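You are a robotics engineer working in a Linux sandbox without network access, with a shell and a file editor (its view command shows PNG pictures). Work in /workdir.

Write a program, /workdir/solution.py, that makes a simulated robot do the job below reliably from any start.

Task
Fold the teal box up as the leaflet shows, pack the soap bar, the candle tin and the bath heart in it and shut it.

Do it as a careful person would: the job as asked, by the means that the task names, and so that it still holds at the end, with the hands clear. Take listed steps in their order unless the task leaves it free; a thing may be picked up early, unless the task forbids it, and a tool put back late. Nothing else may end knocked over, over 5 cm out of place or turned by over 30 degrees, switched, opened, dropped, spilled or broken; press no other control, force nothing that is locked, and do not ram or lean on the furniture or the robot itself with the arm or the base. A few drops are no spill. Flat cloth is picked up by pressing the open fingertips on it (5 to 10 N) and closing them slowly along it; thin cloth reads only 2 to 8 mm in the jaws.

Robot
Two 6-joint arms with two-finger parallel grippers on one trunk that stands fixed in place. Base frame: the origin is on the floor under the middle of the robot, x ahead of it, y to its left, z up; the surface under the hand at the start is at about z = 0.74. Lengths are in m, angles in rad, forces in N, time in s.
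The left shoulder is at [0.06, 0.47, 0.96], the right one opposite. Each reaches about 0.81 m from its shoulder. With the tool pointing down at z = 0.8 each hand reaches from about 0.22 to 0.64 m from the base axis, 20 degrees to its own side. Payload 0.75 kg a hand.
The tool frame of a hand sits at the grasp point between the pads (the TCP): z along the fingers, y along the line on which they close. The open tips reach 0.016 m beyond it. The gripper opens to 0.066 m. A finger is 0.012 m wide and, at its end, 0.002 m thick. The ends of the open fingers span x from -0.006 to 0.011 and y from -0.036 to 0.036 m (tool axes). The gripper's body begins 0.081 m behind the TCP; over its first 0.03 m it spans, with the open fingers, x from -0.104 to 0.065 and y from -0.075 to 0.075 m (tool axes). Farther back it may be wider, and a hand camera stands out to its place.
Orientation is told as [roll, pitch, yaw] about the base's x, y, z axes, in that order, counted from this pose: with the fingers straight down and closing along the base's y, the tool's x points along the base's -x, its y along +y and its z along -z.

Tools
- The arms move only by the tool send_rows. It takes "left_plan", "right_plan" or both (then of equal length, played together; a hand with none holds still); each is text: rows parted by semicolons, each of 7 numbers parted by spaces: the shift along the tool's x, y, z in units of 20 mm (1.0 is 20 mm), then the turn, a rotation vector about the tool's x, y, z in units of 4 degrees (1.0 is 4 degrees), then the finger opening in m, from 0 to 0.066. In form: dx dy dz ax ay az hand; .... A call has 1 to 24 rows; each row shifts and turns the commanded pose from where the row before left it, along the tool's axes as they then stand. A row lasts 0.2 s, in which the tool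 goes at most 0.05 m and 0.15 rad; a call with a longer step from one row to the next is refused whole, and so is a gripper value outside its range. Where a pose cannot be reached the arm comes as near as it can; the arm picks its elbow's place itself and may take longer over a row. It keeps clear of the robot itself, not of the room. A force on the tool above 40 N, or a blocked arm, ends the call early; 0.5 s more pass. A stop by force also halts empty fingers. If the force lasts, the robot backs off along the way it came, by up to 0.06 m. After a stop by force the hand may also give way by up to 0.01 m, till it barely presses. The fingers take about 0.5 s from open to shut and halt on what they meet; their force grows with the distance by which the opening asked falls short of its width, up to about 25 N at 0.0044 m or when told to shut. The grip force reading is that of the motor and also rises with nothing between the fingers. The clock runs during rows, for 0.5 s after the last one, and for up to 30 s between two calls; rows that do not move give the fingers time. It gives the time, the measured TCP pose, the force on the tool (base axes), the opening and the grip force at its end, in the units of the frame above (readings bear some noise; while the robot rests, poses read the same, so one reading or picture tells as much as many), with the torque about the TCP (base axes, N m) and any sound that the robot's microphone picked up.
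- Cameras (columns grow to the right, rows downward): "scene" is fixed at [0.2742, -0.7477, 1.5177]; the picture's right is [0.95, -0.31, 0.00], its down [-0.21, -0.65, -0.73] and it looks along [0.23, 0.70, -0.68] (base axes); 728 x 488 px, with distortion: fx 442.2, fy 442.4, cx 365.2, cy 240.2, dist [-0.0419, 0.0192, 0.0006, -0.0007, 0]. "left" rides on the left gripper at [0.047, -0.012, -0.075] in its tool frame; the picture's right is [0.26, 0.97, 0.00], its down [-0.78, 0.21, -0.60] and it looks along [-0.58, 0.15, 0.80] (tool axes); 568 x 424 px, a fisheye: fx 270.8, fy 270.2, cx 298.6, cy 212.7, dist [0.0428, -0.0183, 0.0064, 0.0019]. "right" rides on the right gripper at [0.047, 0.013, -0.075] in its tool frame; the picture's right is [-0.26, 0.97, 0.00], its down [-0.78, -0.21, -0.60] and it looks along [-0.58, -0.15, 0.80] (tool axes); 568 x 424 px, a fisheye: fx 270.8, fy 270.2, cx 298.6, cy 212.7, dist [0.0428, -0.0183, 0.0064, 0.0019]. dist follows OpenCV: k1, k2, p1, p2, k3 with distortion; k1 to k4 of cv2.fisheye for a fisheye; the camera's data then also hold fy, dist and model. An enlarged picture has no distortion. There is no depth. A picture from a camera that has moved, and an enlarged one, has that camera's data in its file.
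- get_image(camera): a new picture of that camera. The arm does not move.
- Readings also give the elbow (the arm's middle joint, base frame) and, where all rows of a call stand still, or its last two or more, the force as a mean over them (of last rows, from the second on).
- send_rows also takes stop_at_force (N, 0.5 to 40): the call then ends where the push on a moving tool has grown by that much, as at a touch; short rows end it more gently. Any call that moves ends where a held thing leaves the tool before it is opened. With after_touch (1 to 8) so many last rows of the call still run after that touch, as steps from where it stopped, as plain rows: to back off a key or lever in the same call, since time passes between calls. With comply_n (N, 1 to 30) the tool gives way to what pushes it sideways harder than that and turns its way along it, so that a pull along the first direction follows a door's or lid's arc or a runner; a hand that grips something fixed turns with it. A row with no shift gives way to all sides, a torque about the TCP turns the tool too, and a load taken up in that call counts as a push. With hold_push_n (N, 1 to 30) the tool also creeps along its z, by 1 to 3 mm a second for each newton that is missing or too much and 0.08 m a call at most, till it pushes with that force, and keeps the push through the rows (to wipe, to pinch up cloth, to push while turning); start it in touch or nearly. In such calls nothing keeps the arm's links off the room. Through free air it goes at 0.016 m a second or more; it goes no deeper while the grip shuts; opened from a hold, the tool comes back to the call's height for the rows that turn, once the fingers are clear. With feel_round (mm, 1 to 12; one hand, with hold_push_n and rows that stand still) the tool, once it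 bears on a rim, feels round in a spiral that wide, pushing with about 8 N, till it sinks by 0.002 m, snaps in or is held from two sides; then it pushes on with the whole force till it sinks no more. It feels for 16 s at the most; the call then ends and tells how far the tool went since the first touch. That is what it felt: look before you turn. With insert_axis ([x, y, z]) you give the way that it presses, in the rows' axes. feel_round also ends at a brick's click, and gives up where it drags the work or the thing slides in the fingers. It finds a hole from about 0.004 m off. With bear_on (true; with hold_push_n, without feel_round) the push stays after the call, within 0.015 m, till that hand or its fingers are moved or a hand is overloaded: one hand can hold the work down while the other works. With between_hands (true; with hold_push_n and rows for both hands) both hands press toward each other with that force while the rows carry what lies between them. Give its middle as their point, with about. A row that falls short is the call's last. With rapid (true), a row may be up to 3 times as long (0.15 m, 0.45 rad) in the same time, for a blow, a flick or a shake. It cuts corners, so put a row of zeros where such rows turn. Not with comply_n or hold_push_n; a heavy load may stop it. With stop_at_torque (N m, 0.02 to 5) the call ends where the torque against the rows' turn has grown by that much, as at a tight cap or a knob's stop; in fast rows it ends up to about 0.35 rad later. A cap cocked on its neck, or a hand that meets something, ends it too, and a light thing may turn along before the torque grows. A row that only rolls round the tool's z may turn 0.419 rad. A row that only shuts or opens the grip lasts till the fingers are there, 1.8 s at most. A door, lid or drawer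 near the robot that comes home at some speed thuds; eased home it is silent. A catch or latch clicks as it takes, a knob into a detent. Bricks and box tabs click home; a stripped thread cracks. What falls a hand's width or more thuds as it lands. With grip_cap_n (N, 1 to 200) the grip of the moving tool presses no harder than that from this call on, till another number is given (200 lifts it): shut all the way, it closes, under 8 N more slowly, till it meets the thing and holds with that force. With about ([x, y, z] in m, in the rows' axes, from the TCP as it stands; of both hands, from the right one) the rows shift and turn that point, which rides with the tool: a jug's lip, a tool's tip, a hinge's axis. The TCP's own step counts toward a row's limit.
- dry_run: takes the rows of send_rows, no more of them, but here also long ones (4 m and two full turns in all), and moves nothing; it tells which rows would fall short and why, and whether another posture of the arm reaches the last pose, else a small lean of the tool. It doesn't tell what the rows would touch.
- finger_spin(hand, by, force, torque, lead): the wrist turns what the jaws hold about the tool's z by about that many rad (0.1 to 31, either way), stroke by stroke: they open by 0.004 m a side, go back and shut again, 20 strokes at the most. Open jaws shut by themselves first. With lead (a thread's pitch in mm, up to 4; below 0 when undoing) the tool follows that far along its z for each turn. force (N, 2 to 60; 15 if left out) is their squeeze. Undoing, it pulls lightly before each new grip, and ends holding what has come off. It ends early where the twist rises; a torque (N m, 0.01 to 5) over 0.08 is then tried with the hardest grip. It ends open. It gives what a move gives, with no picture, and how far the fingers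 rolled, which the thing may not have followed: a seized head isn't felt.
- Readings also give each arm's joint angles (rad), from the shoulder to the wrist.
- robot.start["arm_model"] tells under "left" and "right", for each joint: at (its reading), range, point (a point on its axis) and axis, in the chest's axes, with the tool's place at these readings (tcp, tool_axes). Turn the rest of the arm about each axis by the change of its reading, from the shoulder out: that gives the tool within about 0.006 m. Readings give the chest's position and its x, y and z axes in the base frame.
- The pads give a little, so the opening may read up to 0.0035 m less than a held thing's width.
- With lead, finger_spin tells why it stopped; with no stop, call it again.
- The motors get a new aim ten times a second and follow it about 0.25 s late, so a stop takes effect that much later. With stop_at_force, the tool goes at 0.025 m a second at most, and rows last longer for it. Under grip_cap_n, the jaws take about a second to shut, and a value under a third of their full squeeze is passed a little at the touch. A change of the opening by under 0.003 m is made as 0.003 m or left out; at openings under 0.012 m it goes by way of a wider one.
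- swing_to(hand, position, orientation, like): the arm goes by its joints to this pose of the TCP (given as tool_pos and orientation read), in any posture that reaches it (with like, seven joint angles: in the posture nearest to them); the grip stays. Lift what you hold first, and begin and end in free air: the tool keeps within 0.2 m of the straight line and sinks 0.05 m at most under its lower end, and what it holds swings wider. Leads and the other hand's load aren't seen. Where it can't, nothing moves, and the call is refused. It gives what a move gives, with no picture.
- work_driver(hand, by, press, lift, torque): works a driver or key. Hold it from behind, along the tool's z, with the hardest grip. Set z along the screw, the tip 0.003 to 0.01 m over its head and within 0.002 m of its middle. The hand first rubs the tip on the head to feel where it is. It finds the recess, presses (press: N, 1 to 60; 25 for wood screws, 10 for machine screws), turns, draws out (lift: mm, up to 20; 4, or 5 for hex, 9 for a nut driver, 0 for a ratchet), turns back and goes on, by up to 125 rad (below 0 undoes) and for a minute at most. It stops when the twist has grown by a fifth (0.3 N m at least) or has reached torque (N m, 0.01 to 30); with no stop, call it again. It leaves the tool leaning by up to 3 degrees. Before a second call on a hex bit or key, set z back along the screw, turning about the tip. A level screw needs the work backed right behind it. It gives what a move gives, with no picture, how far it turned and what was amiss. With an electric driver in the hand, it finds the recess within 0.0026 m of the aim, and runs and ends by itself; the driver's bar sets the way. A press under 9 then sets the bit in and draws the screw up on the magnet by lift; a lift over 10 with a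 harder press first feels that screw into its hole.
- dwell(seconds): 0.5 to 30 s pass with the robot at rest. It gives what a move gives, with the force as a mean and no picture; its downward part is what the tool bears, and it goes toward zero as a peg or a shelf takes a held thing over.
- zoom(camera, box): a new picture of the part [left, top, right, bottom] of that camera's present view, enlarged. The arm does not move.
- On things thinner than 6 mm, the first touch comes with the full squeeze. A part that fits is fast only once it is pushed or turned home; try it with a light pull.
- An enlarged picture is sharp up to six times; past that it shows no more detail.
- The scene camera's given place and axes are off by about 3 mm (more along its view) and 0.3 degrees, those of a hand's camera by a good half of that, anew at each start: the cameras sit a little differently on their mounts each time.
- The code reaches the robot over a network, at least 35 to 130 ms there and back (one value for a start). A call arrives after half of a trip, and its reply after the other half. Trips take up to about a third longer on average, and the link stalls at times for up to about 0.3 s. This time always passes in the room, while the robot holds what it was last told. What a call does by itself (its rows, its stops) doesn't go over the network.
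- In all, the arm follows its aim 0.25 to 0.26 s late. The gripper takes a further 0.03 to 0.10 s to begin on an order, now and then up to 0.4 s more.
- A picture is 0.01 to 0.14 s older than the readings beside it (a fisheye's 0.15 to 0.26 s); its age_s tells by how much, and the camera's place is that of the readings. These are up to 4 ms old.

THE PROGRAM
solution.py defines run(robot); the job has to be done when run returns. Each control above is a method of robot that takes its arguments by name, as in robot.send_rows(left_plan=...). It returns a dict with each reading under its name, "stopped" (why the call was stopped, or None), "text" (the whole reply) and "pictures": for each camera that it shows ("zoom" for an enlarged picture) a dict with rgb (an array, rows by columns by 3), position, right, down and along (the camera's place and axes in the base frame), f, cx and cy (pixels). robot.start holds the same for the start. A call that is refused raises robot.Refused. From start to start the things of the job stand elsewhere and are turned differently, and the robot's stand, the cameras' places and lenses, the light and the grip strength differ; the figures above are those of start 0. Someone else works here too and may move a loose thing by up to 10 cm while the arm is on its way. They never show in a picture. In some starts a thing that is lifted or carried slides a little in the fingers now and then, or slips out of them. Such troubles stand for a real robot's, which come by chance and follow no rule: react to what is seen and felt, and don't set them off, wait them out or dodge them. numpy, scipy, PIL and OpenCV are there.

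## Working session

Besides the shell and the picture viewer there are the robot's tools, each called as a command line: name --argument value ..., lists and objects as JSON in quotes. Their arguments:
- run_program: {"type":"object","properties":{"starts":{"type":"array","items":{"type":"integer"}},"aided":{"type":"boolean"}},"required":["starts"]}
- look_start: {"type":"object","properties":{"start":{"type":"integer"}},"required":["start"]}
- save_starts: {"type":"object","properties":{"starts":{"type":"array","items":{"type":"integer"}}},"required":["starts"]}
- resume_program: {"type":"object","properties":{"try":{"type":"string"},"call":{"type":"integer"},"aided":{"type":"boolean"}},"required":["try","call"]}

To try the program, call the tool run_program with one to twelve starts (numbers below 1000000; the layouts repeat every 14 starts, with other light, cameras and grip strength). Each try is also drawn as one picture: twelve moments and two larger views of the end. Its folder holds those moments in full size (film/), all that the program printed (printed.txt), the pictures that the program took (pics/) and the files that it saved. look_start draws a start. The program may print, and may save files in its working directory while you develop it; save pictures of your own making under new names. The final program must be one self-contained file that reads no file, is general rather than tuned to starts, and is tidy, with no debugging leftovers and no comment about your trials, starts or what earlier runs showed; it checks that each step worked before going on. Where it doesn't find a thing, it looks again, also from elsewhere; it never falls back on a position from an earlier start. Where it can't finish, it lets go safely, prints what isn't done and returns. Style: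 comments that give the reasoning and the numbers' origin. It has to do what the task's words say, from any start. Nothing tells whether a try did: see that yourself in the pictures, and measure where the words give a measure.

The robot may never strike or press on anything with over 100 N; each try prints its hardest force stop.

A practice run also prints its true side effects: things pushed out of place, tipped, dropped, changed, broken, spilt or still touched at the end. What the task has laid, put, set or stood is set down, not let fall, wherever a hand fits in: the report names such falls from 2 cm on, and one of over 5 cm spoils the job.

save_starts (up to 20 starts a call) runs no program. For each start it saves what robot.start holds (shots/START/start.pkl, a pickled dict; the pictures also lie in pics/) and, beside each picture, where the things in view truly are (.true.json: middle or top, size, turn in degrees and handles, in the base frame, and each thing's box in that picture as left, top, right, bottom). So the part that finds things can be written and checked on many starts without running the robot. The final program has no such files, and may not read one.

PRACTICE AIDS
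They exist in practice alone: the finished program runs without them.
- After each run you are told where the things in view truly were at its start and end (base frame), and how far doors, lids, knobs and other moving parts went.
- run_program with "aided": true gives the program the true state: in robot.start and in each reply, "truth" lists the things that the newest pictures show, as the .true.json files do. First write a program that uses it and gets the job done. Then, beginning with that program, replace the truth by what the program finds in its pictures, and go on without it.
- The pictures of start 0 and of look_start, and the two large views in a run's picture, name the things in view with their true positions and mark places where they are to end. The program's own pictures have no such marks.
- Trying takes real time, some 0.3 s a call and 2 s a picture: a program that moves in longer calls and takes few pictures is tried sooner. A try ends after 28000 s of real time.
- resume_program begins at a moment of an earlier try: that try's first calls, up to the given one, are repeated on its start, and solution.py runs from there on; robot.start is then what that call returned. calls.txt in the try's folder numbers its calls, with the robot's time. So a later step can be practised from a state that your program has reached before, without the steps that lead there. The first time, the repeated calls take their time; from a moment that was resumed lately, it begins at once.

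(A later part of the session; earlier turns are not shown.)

```bash
cd /workdir && cat new/f_job.py
```

```text
# ---------------------------------------------------------------- the job

# Where the floor's middle should lie: the far side wall is in reach only with the blank drawn in, and the near one
# is clear of the robot's base plate only with it pushed out again.
DRAWN_IN, PUSHED_OUT = 0.35, 0.385
# Room for the blank and the fingers round it, and for a hand behind the lid: (half width, least v, greatest v) in mm.
WORK_AREA, BEHIND_LID = [(137, -147, 310), (88, -215, 358)], (80, 358, 480)
# Looks at the flat blank that set every joint differently: (x, y) from its middle, z, heading, lean, roll.
CALIBRATION = [(-0.04, 0.15, 0.90, 40, 10, 0), (-0.04, 0.15, 0.84, 80, 30, -50), (0, 0.13, 0.83, 30, 30, 50),
               (-0.06, 0.16, 0.84, 60, 5, -70), (-0.02, 0.14, 0.82, 70, 20, 70), (-0.03, 0.14, 0.86, 50, 25, 0)]
# Further views of each hand's half of the table: x, y, z, heading, lean.
SURVEY = [(0.36, 0.42, 1.0, 70, 5), (0.33, 0.30, 1.04, 0, 0), (0.45, 0.25, 1.04, 40, 0), (0.33, 0.14, 1.06, 20, 0),
          (0.36, 0.45, 1.04, -20, 0)]
LOCKED = {'front': 90, 'top': 87, 'inner': 93, 'sideL': 91, 'sideR': 91, 'front earL': 90, 'front earR': 90}


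class Place(NamedTuple):
    """Where the box has to lie for a step."""
    station: float = PUSHED_OUT
    v: float = 0               # the part of it that counts
    inward: float = 0.03       # how much nearer to the robot that may be than at the station
    slack: float = 0.03        # and how far off otherwise


class Step(NamedTuple):
    name: str
    place: Place
    done: object
    action: object
    will_do: object = None     # a lesser result that is accepted when trying again does not help


class Job(Hands):
    def __init__(self, rig):
        super().__init__(rig)
        self.worked = set()       # creases that may no longer be flat
        self.locked = False
        self.packed = {}          # name: (u, v) in the box
        self.finished = []
        self.count = Counter()
        self.stations = {}

    # ------------------------------------------------------------ looking

    def calibrate(self, views):
        """Find the blank, and from views of it the true angles of the joints and the true places of the cameras."""
        sightings, box = [], None

        def take_in(new):
            for view in new:
                view.posed(self.rig)
                sighting = box and (sight_blank(view, box) or sight_blank(view, search_box([view], box, 0.06, 8)))
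                if not sighting:
                    # The blank lies across in front of the robot, its lid to the left or to the right.
                    both = [sight_blank(view, search_box([view], Box([0.38, 0, yaw]), 0.24, 88)) for yaw in (0, np.pi)]
                    sighting = max((x for x in both if x and x.support > 100), key=lambda x: x.support, default=None)
                sightings.extend([sighting] if sighting else [])
            return adjust(self.rig, sightings)[0] if sightings else None

        self.box = (box := take_in(views)) or self.box
        self.park()
        views += [self.rig.picture(name) for name in ('scene', *HANDS)]
        self.box = (box := take_in(views[-3:])) or self.box
        middle = np.clip(self.box.at('floor', 0, 50)[:2], [0.36, -0.08], [0.43, 0.08])
        for x, y, z, heading, lean, roll in CALIBRATION:
            self.rig.move({hand: Pose(np.r_[middle + [x, s * y], z], pointing(-s * heading, lean, s * roll), OPEN)
                           for hand, s in SIGN.items()}, speed=0.15, rest=1)
            views += [self.rig.picture(hand) for hand in HANDS]
            box = take_in(views[-2:])
        if sightings:
            sightings = [x for x, misfit in zip(sightings, adjust(self.rig, sightings)[1]) if misfit < 3]
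        if min(sum(x.view.name == hand for x in sightings) for hand in HANDS) < 5:
            raise Trouble('the flat blank was not seen well enough')
        self.box = adjust(self.rig, sightings)[0]
        for view in views:
            view.posed(self.rig)
        self.leaflet = find_leaflet(views[:6], self.box) or find_leaflet(views, self.box)
        for view in views if self.leaflet else ():
            view.ignore(self.leaflet.outline())
        self.table = table_map(views)
        self.assign_hands()
        self.note_gifts(views[:6])

    def assign_hands(self):
        self.lid_hand = 'left' if self.box.axes('floor')[1, 1] > 0 else 'right'
        self.front_hand, self.near = other(self.lid_hand), -SIGN[self.lid_hand]
        self.stations = {x: self.choose_station(x) for x in (DRAWN_IN, PUSHED_OUT)}

    def park(self):
        """Both hands up from their work and home."""
        low = {hand: arm.goal().above(TABLE + 0.106 - arm.goal().p[2]) for hand, arm in self.arms.items()
               if arm.goal().p[2] < TABLE + 0.1}
        if low:
            self.rig.move(low, speed=0.15, learn=False)
        self.travel({hand: self.home(hand) for hand in HANDS})

    def track(self, views, before):
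        """The box that fits the views best: as the last operation should have left it, or else as it was."""
        names = [name for name in PANELS if name in self.expected]
        doubts = {name: 40 if name in names else 6 for name in PANELS
                  if name in self.worked and not (self.locked and name in LOCKED)}

        def fit(box):
            box = fit_box(views, box, {})
            return fit_box(views, scan_creases(views, box, names * 2), doubts)

        def badness(box):
            return wrongness(views, box)

        box = fit(self.box)
        if badness(box) > 0.01:
            starts = [self.box, before]
            box = min([box, fit(before)] + [fit(search_box(views, x, 0.14, 40)) for x in starts], key=badness)
        if badness(box) > 0.01:
            names = list(doubts)
            box = min(box, fit(box), key=badness)
        return box, badness(box)

    def look(self):
        """Bring the belief about the box and the gifts up to date."""
        before = self.box
        self.worked |= set(self.expected)
        self.box = self.box.folded(self.expected)
        self.park()
        views = [self.picture(hand) for hand in HANDS]
        box, wrong = self.track(views, before)
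        for place in SURVEY[1:4]:
            if wrong > 0.025:
                self.box = box
                views = self.survey(place) + [self.picture('scene')]
                box, wrong = self.track(views, before)
                self.park()
        if wrong > 0.05:
            raise Stuck('the box cannot be made out any more')
        self.expected = {}
        self.move_packed(box)
        self.note_gifts(views)

    def move_packed(self, box):
        self.box = box
        for name, spot in self.packed.items():
            self.gifts[name] = self.gifts[name]._replace(point=box.at('floor', *spot, 1.5))

    def survey(self, place):
        x, y, z, heading, lean = place
        self.travel({hand: Pose(np.array([x, s * y, z]), pointing(-s * heading, lean), OPEN) for hand, s in SIGN.items()})
        return [self.picture(hand) for hand in HANDS]

    def note_gifts(self, views):
        """Take over the nearest sight of each loose gift. Tells whether one has come near the box."""
        came = False
        for name in GIFTS.keys() - self.packed.keys():
            finds = [x for x in (find_gift(view, name) for view in views) if x and (x.range < 0.45 or name not in self.gifts)]
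            if finds:
                old, self.gifts[name] = self.gifts.get(name), min(finds, key=lambda x: x.range)
                moved = old is None or np.linalg.norm(old.point - self.gifts[name].point) > 0.02
                came |= moved and self.in_the_way(name, self.gifts[name].point, [self.box])
        return came

    def find_gifts(self):
        self.note_gifts([self.picture('scene')])
        for place in SURVEY:
            if len(self.gifts) < len(GIFTS):
                self.note_gifts(self.survey(place))

    # ------------------------------------------------------------ making room

    def choose_station(self, x):
        """The pose nearest to x, square to the robot, with the blank clear of the leaflet and its floor on the table."""
        square = self.box.pose[2] + wrap((0 if self.lid_hand == 'left' else np.pi) - self.box.pose[2])
        # When the box is pushed out, its far side wall is up, with the ears splayed outward.
        far = 'RL'[self.near > 0]
        shape = Box([0, 0, 0], {'side' + far: 90, 'front ear' + far: -40, 'back ear' + far: -40} if x > DRAWN_IN else {})

        def cost(change):
            box = shape.placed([x + change[0], change[1] - 0.015 * SIGN[self.lid_hand], square + np.radians(change[2])])
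            supported = self.on_table(np.array([box.at('floor', 60 * self.near, v) for v in (-60, 60)])).min()
            cramped = PUSHED_OUT - box.at('floor', 0, 60)[0] if x > DRAWN_IN else 0
            return (np.square(np.divide(change, (0.015, 0.03, 6))).sum() + 300 * max(0, 0.02 - supported, cramped)
                    + 500 * max(0, 0.02 - self.from_leaflet(box.corners()).min())), box.pose

        changes = itertools.product(np.arange(-0.05, 0.051, 0.005), (-0.02, 0, 0.02), range(-9, 10, 3))
        return min(map(cost, changes), key=lambda x: x[0])[1]

    def in_the_way(self, name, point, boxes, spare=0.):
        """Whether a gift lies where the blank or the hands need room, with the box at these places and at its last."""
        last = self.box.placed(self.stations[PUSHED_OUT])
        for box, (half, low, high) in [*itertools.product([*boxes, last], WORK_AREA), (last, BEHIND_LID)]:
            u, v = box.local(point)
            if np.hypot(max(0, abs(u) - half), max(0, low - v, v - high)) / 1000 < GIFTS[name].radius + 0.025 + spare:
                return True
        return False

    def clear_away(self, name, boxes):
        """Set a gift down at the nearest free spot that an upright hand reaches."""
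        found = self.gifts[name]
        base = shoulder('left' if found.point[1] > 0 else 'right')
        spots = sorted((spot for spot in GRID[::8, ::8].reshape(-1, 3) if 0.22 < np.linalg.norm((spot - base)[:2]) < 0.56),
                       key=lambda spot: np.linalg.norm(spot - found.point))
        for room in (0.04, 0.025, 0.015):
            for spot in spots:
                if self.is_free(name, spot, room) and not self.in_the_way(name, spot, boxes, room / 2):
                    return self.carry(name, spot)
        raise Stuck(f'there is no free spot for the {name}')

    def preparation(self, step):
        """What has to be done before a step can be, if anything."""
        if len(self.gifts) < len(GIFTS):
            return self.find_gifts,
        station, v, inward, slack = step.place
        goal = self.stations[station]
        goal[2] = self.box.pose[2] + wrap(goal[2] - self.box.pose[2])
        outward = np.clip(self.from_leaflet(self.box.placed(goal).corners()).min() - 0.01, 0.01, slack)
        x, y, _ = self.box.at('floor', 0, v) - self.box.placed(goal).at('floor', 0, v)
        shift = not (-inward < x < outward and abs(y) < 1.5 * slack and abs(goal[2] - self.box.pose[2]) < 6 * slack)
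        if not step.name.startswith('pack'):
            boxes = [self.box.placed(pose) for pose in np.linspace(self.box.pose, goal, 4 if shift else 1)]
            boxes.append(self.box.placed(goal))
            for name in GIFTS:
                if name not in self.packed and self.in_the_way(name, self.gifts[name].point, boxes):
                    return self.clear_away, name, boxes
        if shift:
            return (self.shift_tray if self.locked else self.slide), goal
        return None

    # ------------------------------------------------------------ the steps

    def fold_panel(self, name, pry_at, sweep_at, spots, peak, rest):
        # From above, a few degrees cannot be told from fifteen; the jaws' feeling is surer there.
        if self.box[name] < 40 and self.lifted[name] < 2:
            self.pry(self.lid_hand, name, pry_at)
        else:
            # A crease keeps about 0.6 of its fold, so one that has come out short is taken that much further.
            more = (rest - self.box[name]) / 0.6 if self.box[name] > rest - 30 else 0
            self.sweep(name, sweep_at, spots, min(peak + more, 150 if 'side' in name else 174), rest)

    def fold_front(self):
        if sum(self.box[name] for name in FRONT) < (7 if self.lifted['top'] else 40):
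            self.pry(self.front_hand, 'top', [0], roll=44)
        else:
            self.roll_front()

    def front_locked(self, clicked):
        """Loose, the three creases spring back by far more than these bounds; but friction may hold them for a while."""
        if clicked and self.box['front'] > 80 and self.box['top'] + self.box['inner'] > 125:
            self.locked, self.box = True, self.box.folded(LOCKED)
        return self.locked

    def fold_back(self):
        # A finger fits under the lid once its end is 35 mm high.
        if self.box.at('lid', 0, 315)[2] < TABLE + 0.035:
            self.lift_lid()
        else:
            self.raise_back()

    def spot(self, name):
        u, v = GIFTS[name].spot
        return self.box.at('floor', u * self.near, v, 1.5)

    def pack(self, name):
        self.carry(name, self.spot(name), self.box.axes('floor')[:, 0 if GIFTS[name].across else 1])

    def is_packed(self, name, lenience=1):
        if name in self.gifts:
            spot = self.box.local(self.gifts[name].point)
            if (np.abs(spot - self.box.local(self.spot(name))) < np.multiply(GIFTS[name].play, lenience)).all():
                self.packed[name] = spot
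        return name in self.packed

    def steps(self):
        """The leaflet's steps. Wings and flap get their creases while the lid still lies on the table."""
        def crease(name, place, least, action):
            return Step('fold the ' + name, place, lambda: self.box[name] >= least, action,
                        lambda: self.box[name] >= least - 12)

        def panel(name, place, least, *how):
            return crease(name, place, least, partial(self.fold_panel, name, *how))

        near, far = ('R', 'L')[::self.near]
        inward, roomy = {'R': -1, 'L': 1}, Place(inward=0.045, slack=0.045)
        # Prying a panel on the robot's side takes the gripper's body to within 2 cm of the base plate.
        sides = (far, Place(DRAWN_IN, 60, slack=0.014), [60, 40, 75]), (near, Place(v=60, inward=0.006), [20, 50, 75])
        steps = [panel('side' + side, place, 85, pry_at, [20, 40], [('floor', 45 * inward[side], v) for v in (-20, -50)],
                       142, 93) for side, place, pry_at in sides]
        for name in (end + side for end in ('back ear', 'front ear') for side in (far, near)):
            steps.append(crease(name, Place(), 78, partial(self.fold_ear, name)))
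        steps.append(Step('roll the front wall', Place(), lambda: self.front_locked(self.rig.clicks), self.fold_front,
                          partial(self.front_locked, True)))
        for side, place in ((near, Place(v=240, inward=0.02, slack=0.035)), (far, Place(slack=0.035))):
            spots = [('lid', 40 * inward[side], 160), ('lid', 0, 160), ('back', 0, 120)]
            steps.append(panel('wing' + side, place, 86, [10, 30], [0], spots, 172, 94))
        # The flap is bent no more than it must be, as only its spring against the front wall holds the lid.
        steps.append(panel('flap', roomy, 48, [0, 30, -30], [0], [('lid', 0, 160), ('back', 0, 120)], 123, 64))
        steps.append(Step('raise the back wall', Place(slack=0.035), lambda: self.box.lid_angle > 28,
                          self.fold_back, lambda: self.box.lid_angle > 15))
        steps += [Step('pack the ' + name, roomy, partial(self.is_packed, name), partial(self.pack, name),
                       partial(self.is_packed, name, 1.7)) for name in GIFTS]
        # Back wall and lid add up to 180 degrees when shut, and the flap stays in the box down to 168.
        steps.append(Step('shut the lid', roomy, lambda: self.box.lid_angle > 177.5,
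                          lambda: self.press_home() if self.box.lid_angle > 168 else self.shut(),
                          lambda: self.box.lid_angle > 173))
        return steps

    def back_off(self, ahead=0.):
        """Drop every push, let go of the card and draw the hands back along their fingers."""
        for arm in self.arms.values():
            arm.halt(arm.width)
        loose = {hand: arm.tool().opened(min(OPEN, arm.width + 0.01) if arm.width > 0.001 else 0)
                 for hand, arm in self.arms.items()}
        self.rig.move(loose, rest=2, learn=False, cap=FULL)
        low = {hand: pose.moved(-pose.R[:, 2] * 0.06 + [ahead, 0, 0.02]) for hand, pose in loose.items()
               if pose.p[2] < 0.98}
        if low:
            self.rig.move(low, learn=False)

    def attempt(self, action, *arguments):
        """Do one operation and look at what came of it."""
        # A hand that the robot's guard holds at the base plate gets clear only by going ahead.
        for action, arguments in [(action, arguments)] + [(self.back_off, [x]) for x in (0, 0.04, -0.03, 0.08)]:
            try:
                action(*arguments)
                self.alarms *= action == self.back_off
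                return self.look()
            except Trouble as trouble:
                print(f'Backing off: {trouble}.')
        raise Stuck('the hands cannot get clear')

    def work(self):
        start = self.rig.robot.start['pictures']
        views = [View(name, start[name], self.arms.get(name)) for name in ('scene', *HANDS)]
        for _ in range(3):
            if self.lid_hand is None:
                self.attempt(self.calibrate, views)
                views = []
        if self.lid_hand is None:
            raise Stuck('the flat blank was not found')
        self.carry_on()

    def carry_on(self):
        for step in self.steps()[len(self.finished):]:
            while not (step.done() or self.count[step.name] >= 4 and step.will_do and step.will_do()):
                first = self.preparation(step)
                self.count[(step.name, 'preparing') if first else step.name] += 1
                if self.count[step.name] > 7 or self.count[step.name, 'preparing'] > 10:
                    raise Stuck(f'could not {step.name}')
                self.attempt(*(first or [step.action]))
            self.finished.append(step.name)


def run(robot):
    job = Job(Rig(robot))
    try:
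        job.work()
        print('The box is folded, packed and shut.')
    except Stuck as reason:
        print(f'Giving up: {reason}.')
        try:
            job.back_off()
            job.park()
        except Trouble as trouble:
            print(f'The hands stay where they are: {trouble}.')
        print('Not done:', ', '.join(step.name for step in job.steps()[len(job.finished):]))
```

```bash
cd /workdir && cat new/c_vision.py
```

```text
# ---------------------------------------------------------------- pictures

# The outline of a shut finger in the tool's axes, as the hand's camera shows it.
FINGER_CORNERS = np.array([[-3, 0, 16], [10, 3, 16], [20, 28, -28], [-24, 0, -64], [-24, 45, -64], [22, 0, -78],
                           [22, 45, -78]]) / 1000


def disc(radius):
    return cv2.getStructuringElement(cv2.MORPH_ELLIPSE, (2 * radius + 1,) * 2)


def thick(mask, radius):
    """A mask without its thin parts."""
    return cv2.morphologyEx(mask.astype(np.uint8), cv2.MORPH_OPEN, disc(radius))


def sample(image, pixels):
    """An image's values at an array of pixels; 0 outside."""
    flat = pixels.reshape(-1, 2).astype(np.float32)
    rows = np.vstack([flat, np.zeros((-len(flat) % 1000, 2), np.float32)]).reshape(-1, 1000, 2)
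    values = cv2.remap(image.astype(np.float32, copy=False), rows, None, cv2.INTER_LINEAR)
    return values.ravel()[:len(flat)].reshape(pixels.shape[:-1])


def camera_on(tool, lens, mount):
    """A hand camera's place, from its nominal place on the tool and the error of its mount."""
    return Pose(tool.p + tool.R @ (lens.p + mount[:3]), tool.R @ turn(mount[3:]) @ lens.R)


def corrected(camera, error):
    return Pose(camera.p + error[:3], turn(error[3:]) @ camera.R)


class View:
    """A picture with its camera, sorted by colour."""

    def __init__(self, name, picture, arm=None):
        self.name, self.fisheye, self.dist = name, picture['model'] == 'fisheye', np.array(picture['dist'])
        self.focal, self.centre = np.array([picture['f'], picture['fy']]), np.array([picture['cx'], picture['cy']])
        self.told = self.camera = Pose(np.array(picture['position']),
                                       np.array([picture['right'], picture['down'], picture['along']]).T)
        if arm:
            tool = arm.reading
            self.q, self.lens = arm.q, Pose(tool.R.T @ (self.told.p - tool.p), tool.R.T @ self.told.R)
        rgb = cv2.GaussianBlur(picture['rgb'].astype(np.float32), (0, 0), 0.7)
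        # The table is the large, bright and nearly grey part of every picture, so it gives the white balance.
        light = rgb.mean(-1)
        grey = np.ptp(rgb, axis=-1) < 0.25 * light
        self.rgb = rgb / np.median(rgb[grey & (light > 0.75 * np.percentile(light[grey], 90))], axis=0)
        self.light = self.rgb.mean(-1)
        self.cyan = self.rgb[..., 1:].mean(-1) - self.rgb[..., 0]
        # This ratio is 0 on the table, about 0.5 on teal in light and in shade, and below 0 on the brown cut edges.
        tint = self.cyan / (self.light + 0.06)
        self.teal = np.clip(tint / 0.37, 0, 1)
        self.table = (np.abs(tint) < 0.12) & (self.light > 0.55)
        # Fingers, arms, the gifts and the lid's print tell nothing about the box.
        solid = self.teal > 0.6
        foreign = thick(~solid & (~self.table | binary_fill_holes(solid)), 3)
        if arm:     # the glossy fingers can mirror the teal and the table
            foreign |= self.fingers(arm.width)
        self.known = 1 - cv2.dilate(foreign, disc(3)).astype(np.float32)
        self.open = np.ones_like(self.known)

    def fingers(self, gap):
        mask = np.zeros(self.light.shape, np.uint8)
        edges = np.vstack([np.linspace(a, b, 6) for a, b in itertools.combinations(FINGER_CORNERS, 2)])
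        for side in (1, -1):
            pixels = self.project((edges + [0, gap / 2, 0]) * [1, side, 1], self.lens)
            cv2.fillConvexPoly(mask, cv2.convexHull(np.round(pixels).astype(np.int32)), 1)
        return mask

    def posed(self, rig):
        """Put the camera where the calibration says."""
        if self.name == 'scene':
            self.camera = corrected(self.told, rig.scene_error)
        else:
            arm = rig.arms[self.name]
            self.camera = camera_on(arm.chain.pose(self.q + arm.offset), self.lens, arm.mount)
        return self

    def project(self, points, camera=None):
        camera, d = camera or self.camera, self.dist
        x, y, z = np.moveaxis((points - camera.p) @ camera.R, -1, 0)
        if self.fisheye:
            r = np.hypot(x, y) + 1e-12
            angle = np.arctan2(r, z)
            s = np.minimum(angle, 1.6) ** 2
            k = angle * (1 + s * (d[0] + s * (d[1] + s * (d[2] + s * d[3])))) / r
            x, y = x * k, y * k
        else:
            x, y = x / np.maximum(z, 1e-3), y / np.maximum(z, 1e-3)
            s = np.minimum(x * x + y * y, 2.)
            k = 1 + s * (d[0] + s * (d[1] + s * d[4]))
            x, y = x * k + 2 * d[2] * x * y + d[3] * (s + 2 * x * x), y * k + d[2] * (s + 2 * y * y) + 2 * d[3] * x * y
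        return np.stack([x, y], -1) * self.focal + self.centre

    def votes(self, blur):
        """+1 on teal, -1 on the table, 0 on all else."""
        return cv2.GaussianBlur((2 * self.teal - 1) * self.known, (0, 0), blur)

    def ignore(self, outline):
        for image in (self.known, self.open):
            cv2.fillPoly(image, [np.round(self.project(outline)).astype(np.int32)], 0)

    def hide(self, foot, gift):
        """Leave a gift out of what counts for or against the box: the tin's pale label would pass for table."""
        rim = [np.r_[np.multiply(cos_sin(angle), gift.radius + 0.006), z]
               for angle in range(0, 360, 20) for z in (0, gift.height)]
        cv2.fillConvexPoly(self.known, cv2.convexHull(np.round(self.project(foot + rim)).astype(np.int32)), 0)


# ---------------------------------------------------------------- following the box

RIM_FROM, RIM_TO, RIM_OUT, RIM_PANEL, RIM_CUT = rim_pieces(0.02)    # short enough to stay straight in a fisheye


def draw_box(view, box, corner, size, scale):
    """A part of the view as it should look: 255 on the box's teal faces, 0 round it."""
    origins, axes = map(np.array, zip(*box.frames.values()))
    eye = np.einsum('kij,ki->kj', axes, view.camera.p - origins)
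    a, b = (origins[RIM_PANEL] + np.einsum('nij,nj->ni', axes[RIM_PANEL], end) for end in (RIM_FROM, RIM_TO))
    near = (axes[:, :, 2] * HALF * np.sign(eye[:, 2:]))[RIM_PANEL]
    edges = (view.project(np.stack([a + near, b + near, b - near, a - near], 1)) - corner + 0.5) * scale - 0.5
    edges = np.round(edges * 16).astype(np.int32)
    facing = ((eye[RIM_PANEL] - RIM_FROM) * RIM_OUT).sum(1) > 0
    cut = facing & RIM_CUT
    # A cut edge is hidden where the line from it to the camera goes through a panel.
    middle = np.einsum('kij,nki->nkj', axes, (a + b)[cut, None] / 2 - origins)
    part = middle[..., 2] / (middle[..., 2] - eye[:, 2])
    hit = middle + part[..., None] * (eye - middle)
    inside = ((hit > PANEL_LOW) & (hit < PANEL_HIGH))[..., :2].all(-1)
    hidden = ((part > 0) & (part < 1) & (np.abs(middle[..., 2]) > 0.001) & inside).any(1)
    image = np.zeros((int(size[1] * scale), int(size[0] * scale)), np.uint8)
    for number in range(len(PANELS)):
        cv2.fillPoly(image, [edges[RIM_PANEL == number, 0]], 255, shift=4)
    brown = np.zeros_like(image)
    for canvas, quads in ((image, edges[facing & ~RIM_CUT]), (brown, edges[cut][~hidden])):
        for quad in quads:
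            cv2.fillConvexPoly(canvas, quad, 255, shift=4)
    # A cut edge is only a pixel or two wide, so that teal behind it blurs into it.
    return np.where(brown > 0, image // 2, image)


def silhouette(view, box):
    return draw_box(view, box, 0, view.teal.shape[::-1], 1) > 0


def wrongness(views, box, tolerance=0.005):
    """The share of the box's visible area in which model and pictures disagree over more than the tolerance."""
    wrong = area = 0
    for view in views:
        drawn, seen = silhouette(view, box), view.teal > 0.5
        radius = round(tolerance / 2 * np.clip(view.focal[0] / box.distance(view.camera.p), 800, 3200))
        wrong += (thick(drawn != seen, radius) * view.known).sum()
        area += ((drawn | seen) * view.known).sum()
    return wrong / (area + 6000)


class Comparison:
    """Compares drawings of the box with the views round its believed place, `coarse` pixels to a cell."""

    def __init__(self, views, box, coarse):
        self.coarse, self.parts = coarse, []
        for view in views:
            pixels = view.project(box.corners())
            corner = np.maximum(pixels.min(0) - 16 * coarse, 0).astype(int)
            size = (np.minimum(pixels.max(0) + 16 * coarse, view.teal.shape[::-1]) - corner).astype(int) // 4 * 4
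            if size.min() >= 16:
                window = np.s_[corner[1]:corner[1] + size[1], corner[0]:corner[0] + size[0]]
                self.parts.append((view, corner, size, *(self.cells(x[window], size) for x in (view.teal, view.known))))

    def cells(self, image, size):
        return cv2.resize(image, tuple(size // self.coarse), interpolation=cv2.INTER_AREA).astype(np.float32)

    def errors(self, box):
        errors = [np.zeros(1)]
        for view, corner, size, teal, known in self.parts:
            drawn = self.cells(draw_box(view, box, corner, size, 2 / self.coarse), size) / 255
            errors.append(cv2.GaussianBlur((drawn - teal) * known, (0, 0), 1.2).ravel())
        return np.concatenate(errors) * self.coarse

    def cost(self, box):
        return np.square(self.errors(box)).sum()


def fit_box(views, box, doubts):
    """Gauss-Newton, coarse to fine, for the pose and for the creases in `doubts` (how far off each may be)."""
    names = list(doubts)
    x = first = np.r_[box.pose, [box[name] for name in names]]
    # What the pictures do not show stays as believed; one doubt's worth of change weighs as much as 3 wrong pixels.
    prior = 3 / np.r_[0.01, 0.01, 0.06, list(doubts.values())] ** 2

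    def model(x):
        return Box(x[:3], {**box.angles, **dict(zip(names, x[3:]))})

    for coarse in (4, 2, 1):
        comparison = Comparison(views, model(x), coarse)
        # Each of these steps moves the box's outline by about a cell.
        step = coarse * np.r_[0.0008, 0.0008, 0.004, [0.4 if name in ('back', 'lid') else 1.5 for name in names]]

        def cost(x):
            return comparison.cost(model(x)) + prior @ (x - first) ** 2

        for _ in range(8):
            J = np.array([comparison.errors(model(x + d)) - comparison.errors(model(x - d)) for d in np.diag(step)]) / 2
            change = step * np.linalg.solve(J @ J.T + np.diag(prior * step ** 2),
                                            J @ comparison.errors(model(x)) + prior * step * (x - first))
            costs = [cost(x - k * change) for k in (0, 0.5, 1, 2)]
            x = x - (0, 0.5, 1, 2)[np.argmin(costs)] * change
            if costs[0] - min(costs) < 1:
                break
    return model(x)


def scan_creases(views, box, names):
    """Try each of these creases through its whole range, since a fold may have taken or not."""
    comparison = Comparison(views, box, 2)
    for name in names:
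        low, step = (-60 if 'ear' in name else 0), (3 if name in ('back', 'lid') else 5)
        box = min((box.folded({name: angle}) for angle in np.r_[box[name], low:125:step]),
                  key=lambda trial: comparison.cost(trial) + 0.2 * abs(trial[name] - box[name]))
    return box


def search_box(views, box, reach, twist):
    """The pose within `reach` (m) and `twist` (degrees) that puts most of the box on teal."""
    votes = [view.votes(3) for view in views]
    shape = box.placed([0, 0, 0])
    points = np.array([shape.at(name, *1000 * (low + (high - low) * [a, b, 0])[:2])
                       for name, low, high in zip(PANELS, PANEL_LOW, PANEL_HIGH)
                       for a, b in itertools.product((0.15, 0.5, 0.85), repeat=2)])
    pose = box.pose
    for reach, step, twist, twist_step in ((reach, 0.02, twist, 8), (0.02, 0.004, 8, 2)):
        shifts = np.array(list(itertools.product(np.arange(-reach, reach + 1e-6, step), repeat=2))) + pose[:2]
        found = []
        for yaw in pose[2] + np.radians(np.arange(-twist, twist + 1, twist_step)):
            placed = points @ turn(UP * yaw).T + np.c_[shifts, np.zeros(len(shifts))][:, None]
            score = sum(sample(image, view.project(placed)).sum(1) for view, image in zip(views, votes))
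            found.append((score.max(), *shifts[score.argmax()], yaw))
        pose = max(found)[1:]
    return box.placed(pose)


# ---------------------------------------------------------------- calibration

def blank_outline():
    """Points along the flat blank's upper edge, with their outward directions."""
    start, end, out, _, _ = rim_pieces(0.005)
    points = (start + end) / 2
    outlines = [(panel.outline[:, :2] * 1000).astype(np.float32) for panel in PANELS.values()]
    free = [all(cv2.pointPolygonTest(outline, tuple(probe[:2]), False) < 0 for outline in outlines)
            for probe in (points + out * 0.006) * 1000]
    return points[free] + UP * HALF, out[free]


def find_edges(view, pixels, normals, reach):
    """Along each normal the point where teal gives way to the table, and whether there is a clear one."""
    steps = np.arange(-reach - 3, reach + 3.1, 0.5)
    probes = pixels[:, None] + normals[:, None] * steps[:, None]
    profile = sample(view.cyan, probes)
    fall = profile[:, :-8] - profile[:, 8:]
    start = np.clip(fall.argmax(1), 2, fall.shape[1] - 3) - 2
    window = np.take_along_axis(profile, start[:, None] + np.arange(13), 1)
    high, low = window[:, :1], window[:, -1:]
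    share = np.clip((window - low) / np.maximum(high - low, 0.01), 0, 1).sum(1)
    edges = pixels + normals * (steps[start] + 0.5 * share - 0.25)[:, None]
    beyond = sample(view.light, edges[:, None] + normals[:, None] * np.arange(2, 10)[:, None]).max(1)
    in_picture = (sample(view.open, probes) > 0.99).all(1)
    return edges, in_picture & ((high - low > 0.1) & (low < 0.4 * high))[:, 0] & (beyond > 0.55)


class Sighting(NamedTuple):
    view: View
    camera: Pose           # relative to the blank
    weight: np.ndarray     # makes the error of that pose one of unit variance
    support: int           # outline points that fit


def sight_blank(view, box):
    """Where the camera is relative to the flat blank, from its outline; None if that does not fit."""
    origin, R = box.frames['floor']
    points, out = blank_outline()
    points, out = points @ R.T + origin, out @ R.T
    error = np.zeros(6)
    for reach in (16, 10, 6, 4, 3):
        camera = corrected(view.camera, error)
        pixels = view.project(points, camera)
        along = view.project(points + np.cross(UP, out) * 0.001, camera) - pixels
        normals = along[:, ::-1] * [-1, 1] / (np.linalg.norm(along, axis=1)[:, None] + 1e-12)
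        edges, clear = find_edges(view, pixels, normals, reach)
        if clear.sum() < 30:
            return None

        def residuals(error):
            off = view.project(points[clear], corrected(view.camera, error)) - edges[clear]
            return np.r_[(off * normals[clear]).sum(1), error[:3] / 0.02, error[3:] / 0.1]

        fit = least_squares(residuals, error, loss='cauchy', f_scale=max(0.5, reach / 6))
        error = fit.x
    support = int((np.abs(fit.fun[:-6]) < 0.7).sum())
    if support < max(60, 0.8 * clear.sum()):
        return None
    # Edges are good to 0.6 pixels; besides, a hand bends by about 0.5 mm and 0.13 degrees from pose to pose.
    to_blank = np.kron(np.eye(2), R.T)
    variance = to_blank @ np.linalg.inv(fit.jac.T @ fit.jac) @ to_blank.T * 0.6 ** 2
    variance += np.diag([0.0005] * 3 + [0.0022] * 3) ** 2 * (view.name != 'scene')
    camera = corrected(view.camera, error)
    return Sighting(view, Pose(R.T @ (camera.p - origin), R.T @ camera.R),
                    np.linalg.cholesky(np.linalg.inv(variance)).T, support)


def adjust(rig, sightings):
    """Fit the joints' offsets and the cameras' errors to all sightings. Gives the blank and the sightings' misfits."""
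    # The errors to expect: joint offsets and camera mount of each arm, then the scene camera's place.
    arm_spread = np.r_[np.radians([1.2, 0.5, 0.5, 3, 1.2, 2.5]), 0.0015, 0.0015, 0.0025, [0.003] * 3]
    spread = np.r_[arm_spread, arm_spread, [0.004] * 3, [0.005] * 3]

    def residuals(x):
        origin, R, parts = np.r_[x[30:32], TABLE + HALF], turn(UP * x[32]), [x[:30] / spread]
        for view, seen, weight, _ in sightings:
            if view.name == 'scene':
                camera = corrected(view.told, x[24:30])
            else:
                offset, mount = x[:24].reshape(2, 2, 6)[HANDS.index(view.name)]
                camera = camera_on(rig.arms[view.name].chain.pose(view.q + offset), view.lens, mount)
            parts.append(weight @ np.r_[R.T @ (camera.p - origin) - seen.p, turn_of(R.T @ camera.R @ seen.R.T)])
        return np.concatenate(parts)

    left, right = rig.arms['left'], rig.arms['right']
    camera, seen = sightings[0].view.posed(rig).camera, sightings[0].camera
    R = camera.R @ seen.R.T
    start = np.r_[left.offset, left.mount, right.offset, right.mount, rig.scene_error,
                  (camera.p - R @ seen.p)[:2], np.arctan2(R[1, 0], R[0, 0])]
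    fit = least_squares(residuals, start, loss='soft_l1', f_scale=2., x_scale=np.r_[spread, 0.003, 0.003, 0.01],
                        max_nfev=25)
    left.offset, left.mount, right.offset, right.mount, rig.scene_error = fit.x[:30].reshape(5, 6)
    return Box(fit.x[30:]), np.sqrt(np.square(fit.fun[30:]).reshape(-1, 6).mean(1))


# ---------------------------------------------------------------- the other things on the table

CELL = 0.002
GRID = np.stack(np.meshgrid(np.arange(0.1, 0.82, CELL), np.arange(-0.68, 0.68, CELL), [TABLE], indexing='ij'), -1)[:, :, 0]


class Gift(NamedTuple):
    width: float       # between the jaws
    length: float
    height: float
    radius: float      # of the circle round it
    spot: tuple        # its place on the box's floor: mm towards the robot, mm towards the lid
    play: tuple        # how far from there it may come to lie
    across: bool       # whether the jaws close across the box there


# The spots leave room for the fingers, and 14 mm along the walls for the wings and the flap to come down.
GIFTS = {'soap bar': Gift(0.050, 0.075, 0.024, 0.044, (-33, 22), (10, 14), False),
         'candle tin': Gift(0.052, 0.052, 0.027, 0.027, (42, 22), (11, 14), False),
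         'bath heart': Gift(0.044, 0.046, 0.022, 0.028, (0, -42), (25, 12), True)}


class Find(NamedTuple):
    point: np.ndarray     # on the table, under the gift's middle
    lines: list           # along which the jaws can close on it
    range: float          # from the camera that saw it


def from_above(view, image, height):
    """An image laid on the grid, `height` over the table; 0 where it is seen at less than 30 degrees."""
    points = GRID + UP * height
    steep = np.linalg.norm(points - view.camera.p, axis=-1) < 2 * (view.camera.p[2] - TABLE - height)
    return sample(image, view.project(points)) * steep


def find_coloured(view, name, expected):
    """The orange soap or the pink heart: a patch of that colour and size with table or box all round it."""
    gift, (red, green, blue) = GIFTS[name], np.moveaxis(view.rgb, -1, 0)
    if name == 'soap bar':     # with its brown band, but without the brownish shadows
        colour = (red - blue > 0.17 * red + 0.11) & (red - green > 0.12 * red + 0.02) & (green - blue > 0.25 * (red - blue))
    else:
        colour = (red - green > 0.2 * red + 0.02) & (blue > green)
    colour = thick(colour, 2)
    # Only the footprint is covered both when the picture is laid on the table and when on the gift's top.
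    low, high = from_above(view, colour, 0.001) > 0.5, from_above(view, colour, gift.height - 0.001) > 0.5
    ground = from_above(view, view.table | (view.teal > 0.5), 0.001) > 0.5
    count, labels = cv2.connectedComponents(low.astype(np.uint8))
    lines = np.array([[*cos_sin(angle), 0] for angle in range(0, 180, 3)])
    for label in range(1, count):
        patch = labels == label
        points = GRID[patch & high]
        if not 0.55 < len(points) * CELL ** 2 / (gift.width * gift.length) < 1.4:
            continue
        border = (cv2.dilate(patch.astype(np.uint8), disc(6)) > cv2.dilate(patch.astype(np.uint8), disc(3)))
        middle = points.mean(0)
        along, aside = (points - middle) @ lines.T, (points - middle) @ np.cross(UP, lines).T
        # A good grip is narrow, and the 12 mm wide pads meet the gift where it sticks out most.
        width, at_pads = np.ptp(along, axis=0), np.ptp(along * (np.abs(aside) < 0.005), axis=0)
        cost = width + 2 * (width - at_pads)
        best = cost.argmin()
        fits = abs(width[best] + CELL - gift.width) < 0.008 and abs(np.ptp(aside[:, best]) - gift.length) < 0.011
        # The border tells a gift from the floor's tiles, but in a shadow it is too dark to count.
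        if fits and (ground[border].mean() > 0.45 or expected is not None and np.linalg.norm(middle - expected) < 0.03):
            good = [k for k in range(len(lines))
                    if cost[k] < cost[best] + 0.002 and cost[k] == np.roll(cost, 7 - k)[:15].min()]
            return Find(middle, list(lines[good]), np.linalg.norm(middle - view.camera.p))
    return None


def find_tin(view, expected):
    """The tin mirrors its surroundings and has no colour of its own: look for its pale label within a darker circle."""
    gift = GIFTS['candle tin']
    red, blue = (from_above(view, view.rgb[..., k] * view.open, gift.height) for k in (0, 2))
    plain = cv2.morphologyEx(np.minimum(red, 1.3).astype(np.float32), cv2.MORPH_CLOSE, disc(1))     # without the print
    x, y = np.mgrid[-12:13, -12:13] * CELL
    lid = (np.hypot(x, y) < 0.0235).astype(np.float32)
    mean, square = (cv2.filter2D(image, -1, lid / lid.sum()) for image in (plain, plain ** 2))
    match = 0
    for c, s in map(cos_sin, range(0, 180, 10)):
        inside = np.minimum(0.0165 - np.abs(x * c + y * s), 0.0125 - np.abs(y * c - x * s))     # it is 33 by 25 mm
        label = np.clip(inside / CELL + 0.5, 0, 1)
        label = (label - label[lid > 0].mean()) / label[lid > 0].std() * lid / lid.sum()
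        match = np.maximum(match, cv2.filter2D(plain, -1, label) / np.sqrt(np.abs(square - mean ** 2) + 0.03 ** 2))
    slopes = [np.gradient(cv2.GaussianBlur(np.log(channel + 0.1), (0, 0), 0.6)) for channel in (red, blue)]
    circle, radius = 0, gift.width / 2 / CELL - 0.3
    for c, s in map(cos_sin, range(0, 360, 15)):
        # An edge that runs along the circle counts for it, up to a step of 5 % a cell; one across it counts against.
        radial, tangential = (np.minimum(sum(np.abs(a * dx + b * dy) for dx, dy in slopes) / 0.1, 1)
                              for a, b in ((c, s), (-s, c)))
        shift = np.float32([[1, 0, -radius * s], [0, 1, -radius * c]])
        circle = circle + cv2.warpAffine(radial - tangential, shift, radial.shape[::-1]) / 24
    pale = (np.ptp(view.rgb, axis=-1) < 0.3 * view.light) & (view.light > 0.5)
    score = match * circle * (cv2.blur(from_above(view, pale, gift.height), (11, 11)) > 0.5)
    if expected is not None:
        score *= 1 + (np.linalg.norm(GRID - expected, axis=-1) < 0.02)
    i, j = np.unravel_index(score.argmax(), score.shape)
    if score[i, j] < 0.28:     # the tin scores 0.3 from close by and 0.6 from afar, other things 0.2 at most
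        return None
    peak = np.s_[max(i - 2, 0):i + 3, max(j - 2, 0):j + 3]
    weights = np.maximum(score[peak] - 0.7 * score[i, j], 0)
    middle = np.average(GRID[peak].reshape(-1, 3), 0, weights.ravel())
    return Find(middle, [np.r_[cos_sin(angle), 0] for angle in range(0, 180, 30)],
                np.linalg.norm(middle - view.camera.p))


def find_gift(view, name, expected=None):
    return find_tin(view, expected) if name == 'candle tin' else find_coloured(view, name, expected)


class Leaflet:
    """A card on an easel, 0.42 by 0.3 m, that leans back by 28 degrees; given by the middle of its lower edge."""
    SIZE = np.array([0.21, 0.3])

    def __init__(self, x, y, yaw):
        self.foot = np.array([x, y, TABLE])
        c, s = cos_sin(28)
        self.axes = turn(UP * yaw) @ np.array([[0, 1, 0], [s, 0, c], [-c, 0, s]]).T     # along, up the card, out of it

    def points(self, along, up):
        return self.foot + np.multiply.outer(along, self.axes[:, 0]) + np.multiply.outer(up, self.axes[:, 1])

    def outline(self):
        """With 3 cm to spare sideways, in short pieces for the fisheye's sake."""
        corners = np.array([[-1.15, 0], [1.15, 0], [1.15, 1.05], [-1.15, 1.05], [-1.15, 0]]) * self.SIZE
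        return self.points(*np.vstack(np.linspace(corners[:-1], corners[1:], 8, axis=1)).T)

    def distance(self, points):
        local = (points - self.foot) @ self.axes
        local[..., 0] = np.abs(local[..., 0])
        return np.linalg.norm(np.maximum(local - np.r_[self.SIZE + 0.01, 0], 0), axis=-1)


def find_leaflet(views, box):
    """The leaflet's drawings are teal too: find the leaning plane on which they coincide in all the views."""
    maps = []
    for view in views:
        free = view.known * (1 - cv2.dilate(silhouette(view, box).astype(np.uint8), disc(8)))
        maps.append((cv2.GaussianBlur(view.teal, (0, 0), 1.5) * free, free))
    along, up = np.meshgrid(np.arange(-0.4, 0.4, 0.008), np.arange(0.01, 0.3, 0.008))

    def agreement(x, yaw):
        points = Leaflet(x, 0, yaw).points(along, up)
        teal, free = np.sum([[sample(image, view.project(points)) for image in pair]
                             for view, pair in zip(views, maps)], 0)
        # Pairs of views that both show teal at a point count for the plane, pairs that differ against it.
        return (teal * np.maximum(teal - 0.7, 0) - 0.5 * teal * (free - teal)), points

    x, yaw = 0.64, 0.
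    for reach, twist, count in ((0.2, 0.35, 21), (0.02, 0.05, 7)):
        x, yaw = max(itertools.product(x + np.linspace(-reach, reach, count), yaw + np.linspace(-twist, twist, count // 2 | 1)),
                     key=lambda plane: agreement(*plane)[0].sum())
    score, points = agreement(x, yaw)
    if (score > 0.5).sum() < 40:
        return None
    middle = Leaflet(x, 0, yaw).points(np.percentile(along[score > 0.5], [2, 98]).mean(), 0.)
    return Leaflet(*middle[:2], yaw)


def table_map(views):
    """Over the grid: how far it is to the nearest cell that is not seen to be table."""
    votes = 0
    for view in views:
        # The robot is dark and may hide either; only the coloured floor and walls speak against the table.
        coloured = (view.cyan < -0.15 * view.light - 0.02) & (view.light > 0.2)
        votes += from_above(view, (view.table & (view.light > 0.7) | (view.teal > 0.5)) * 1. - coloured, 0)
    table = binary_fill_holes(cv2.GaussianBlur(votes, (0, 0), 3) > 0.3)
    return cv2.distanceTransform(np.pad(table, 1).astype(np.uint8), cv2.DIST_L2, 5)[1:-1, 1:-1] * CELL
```

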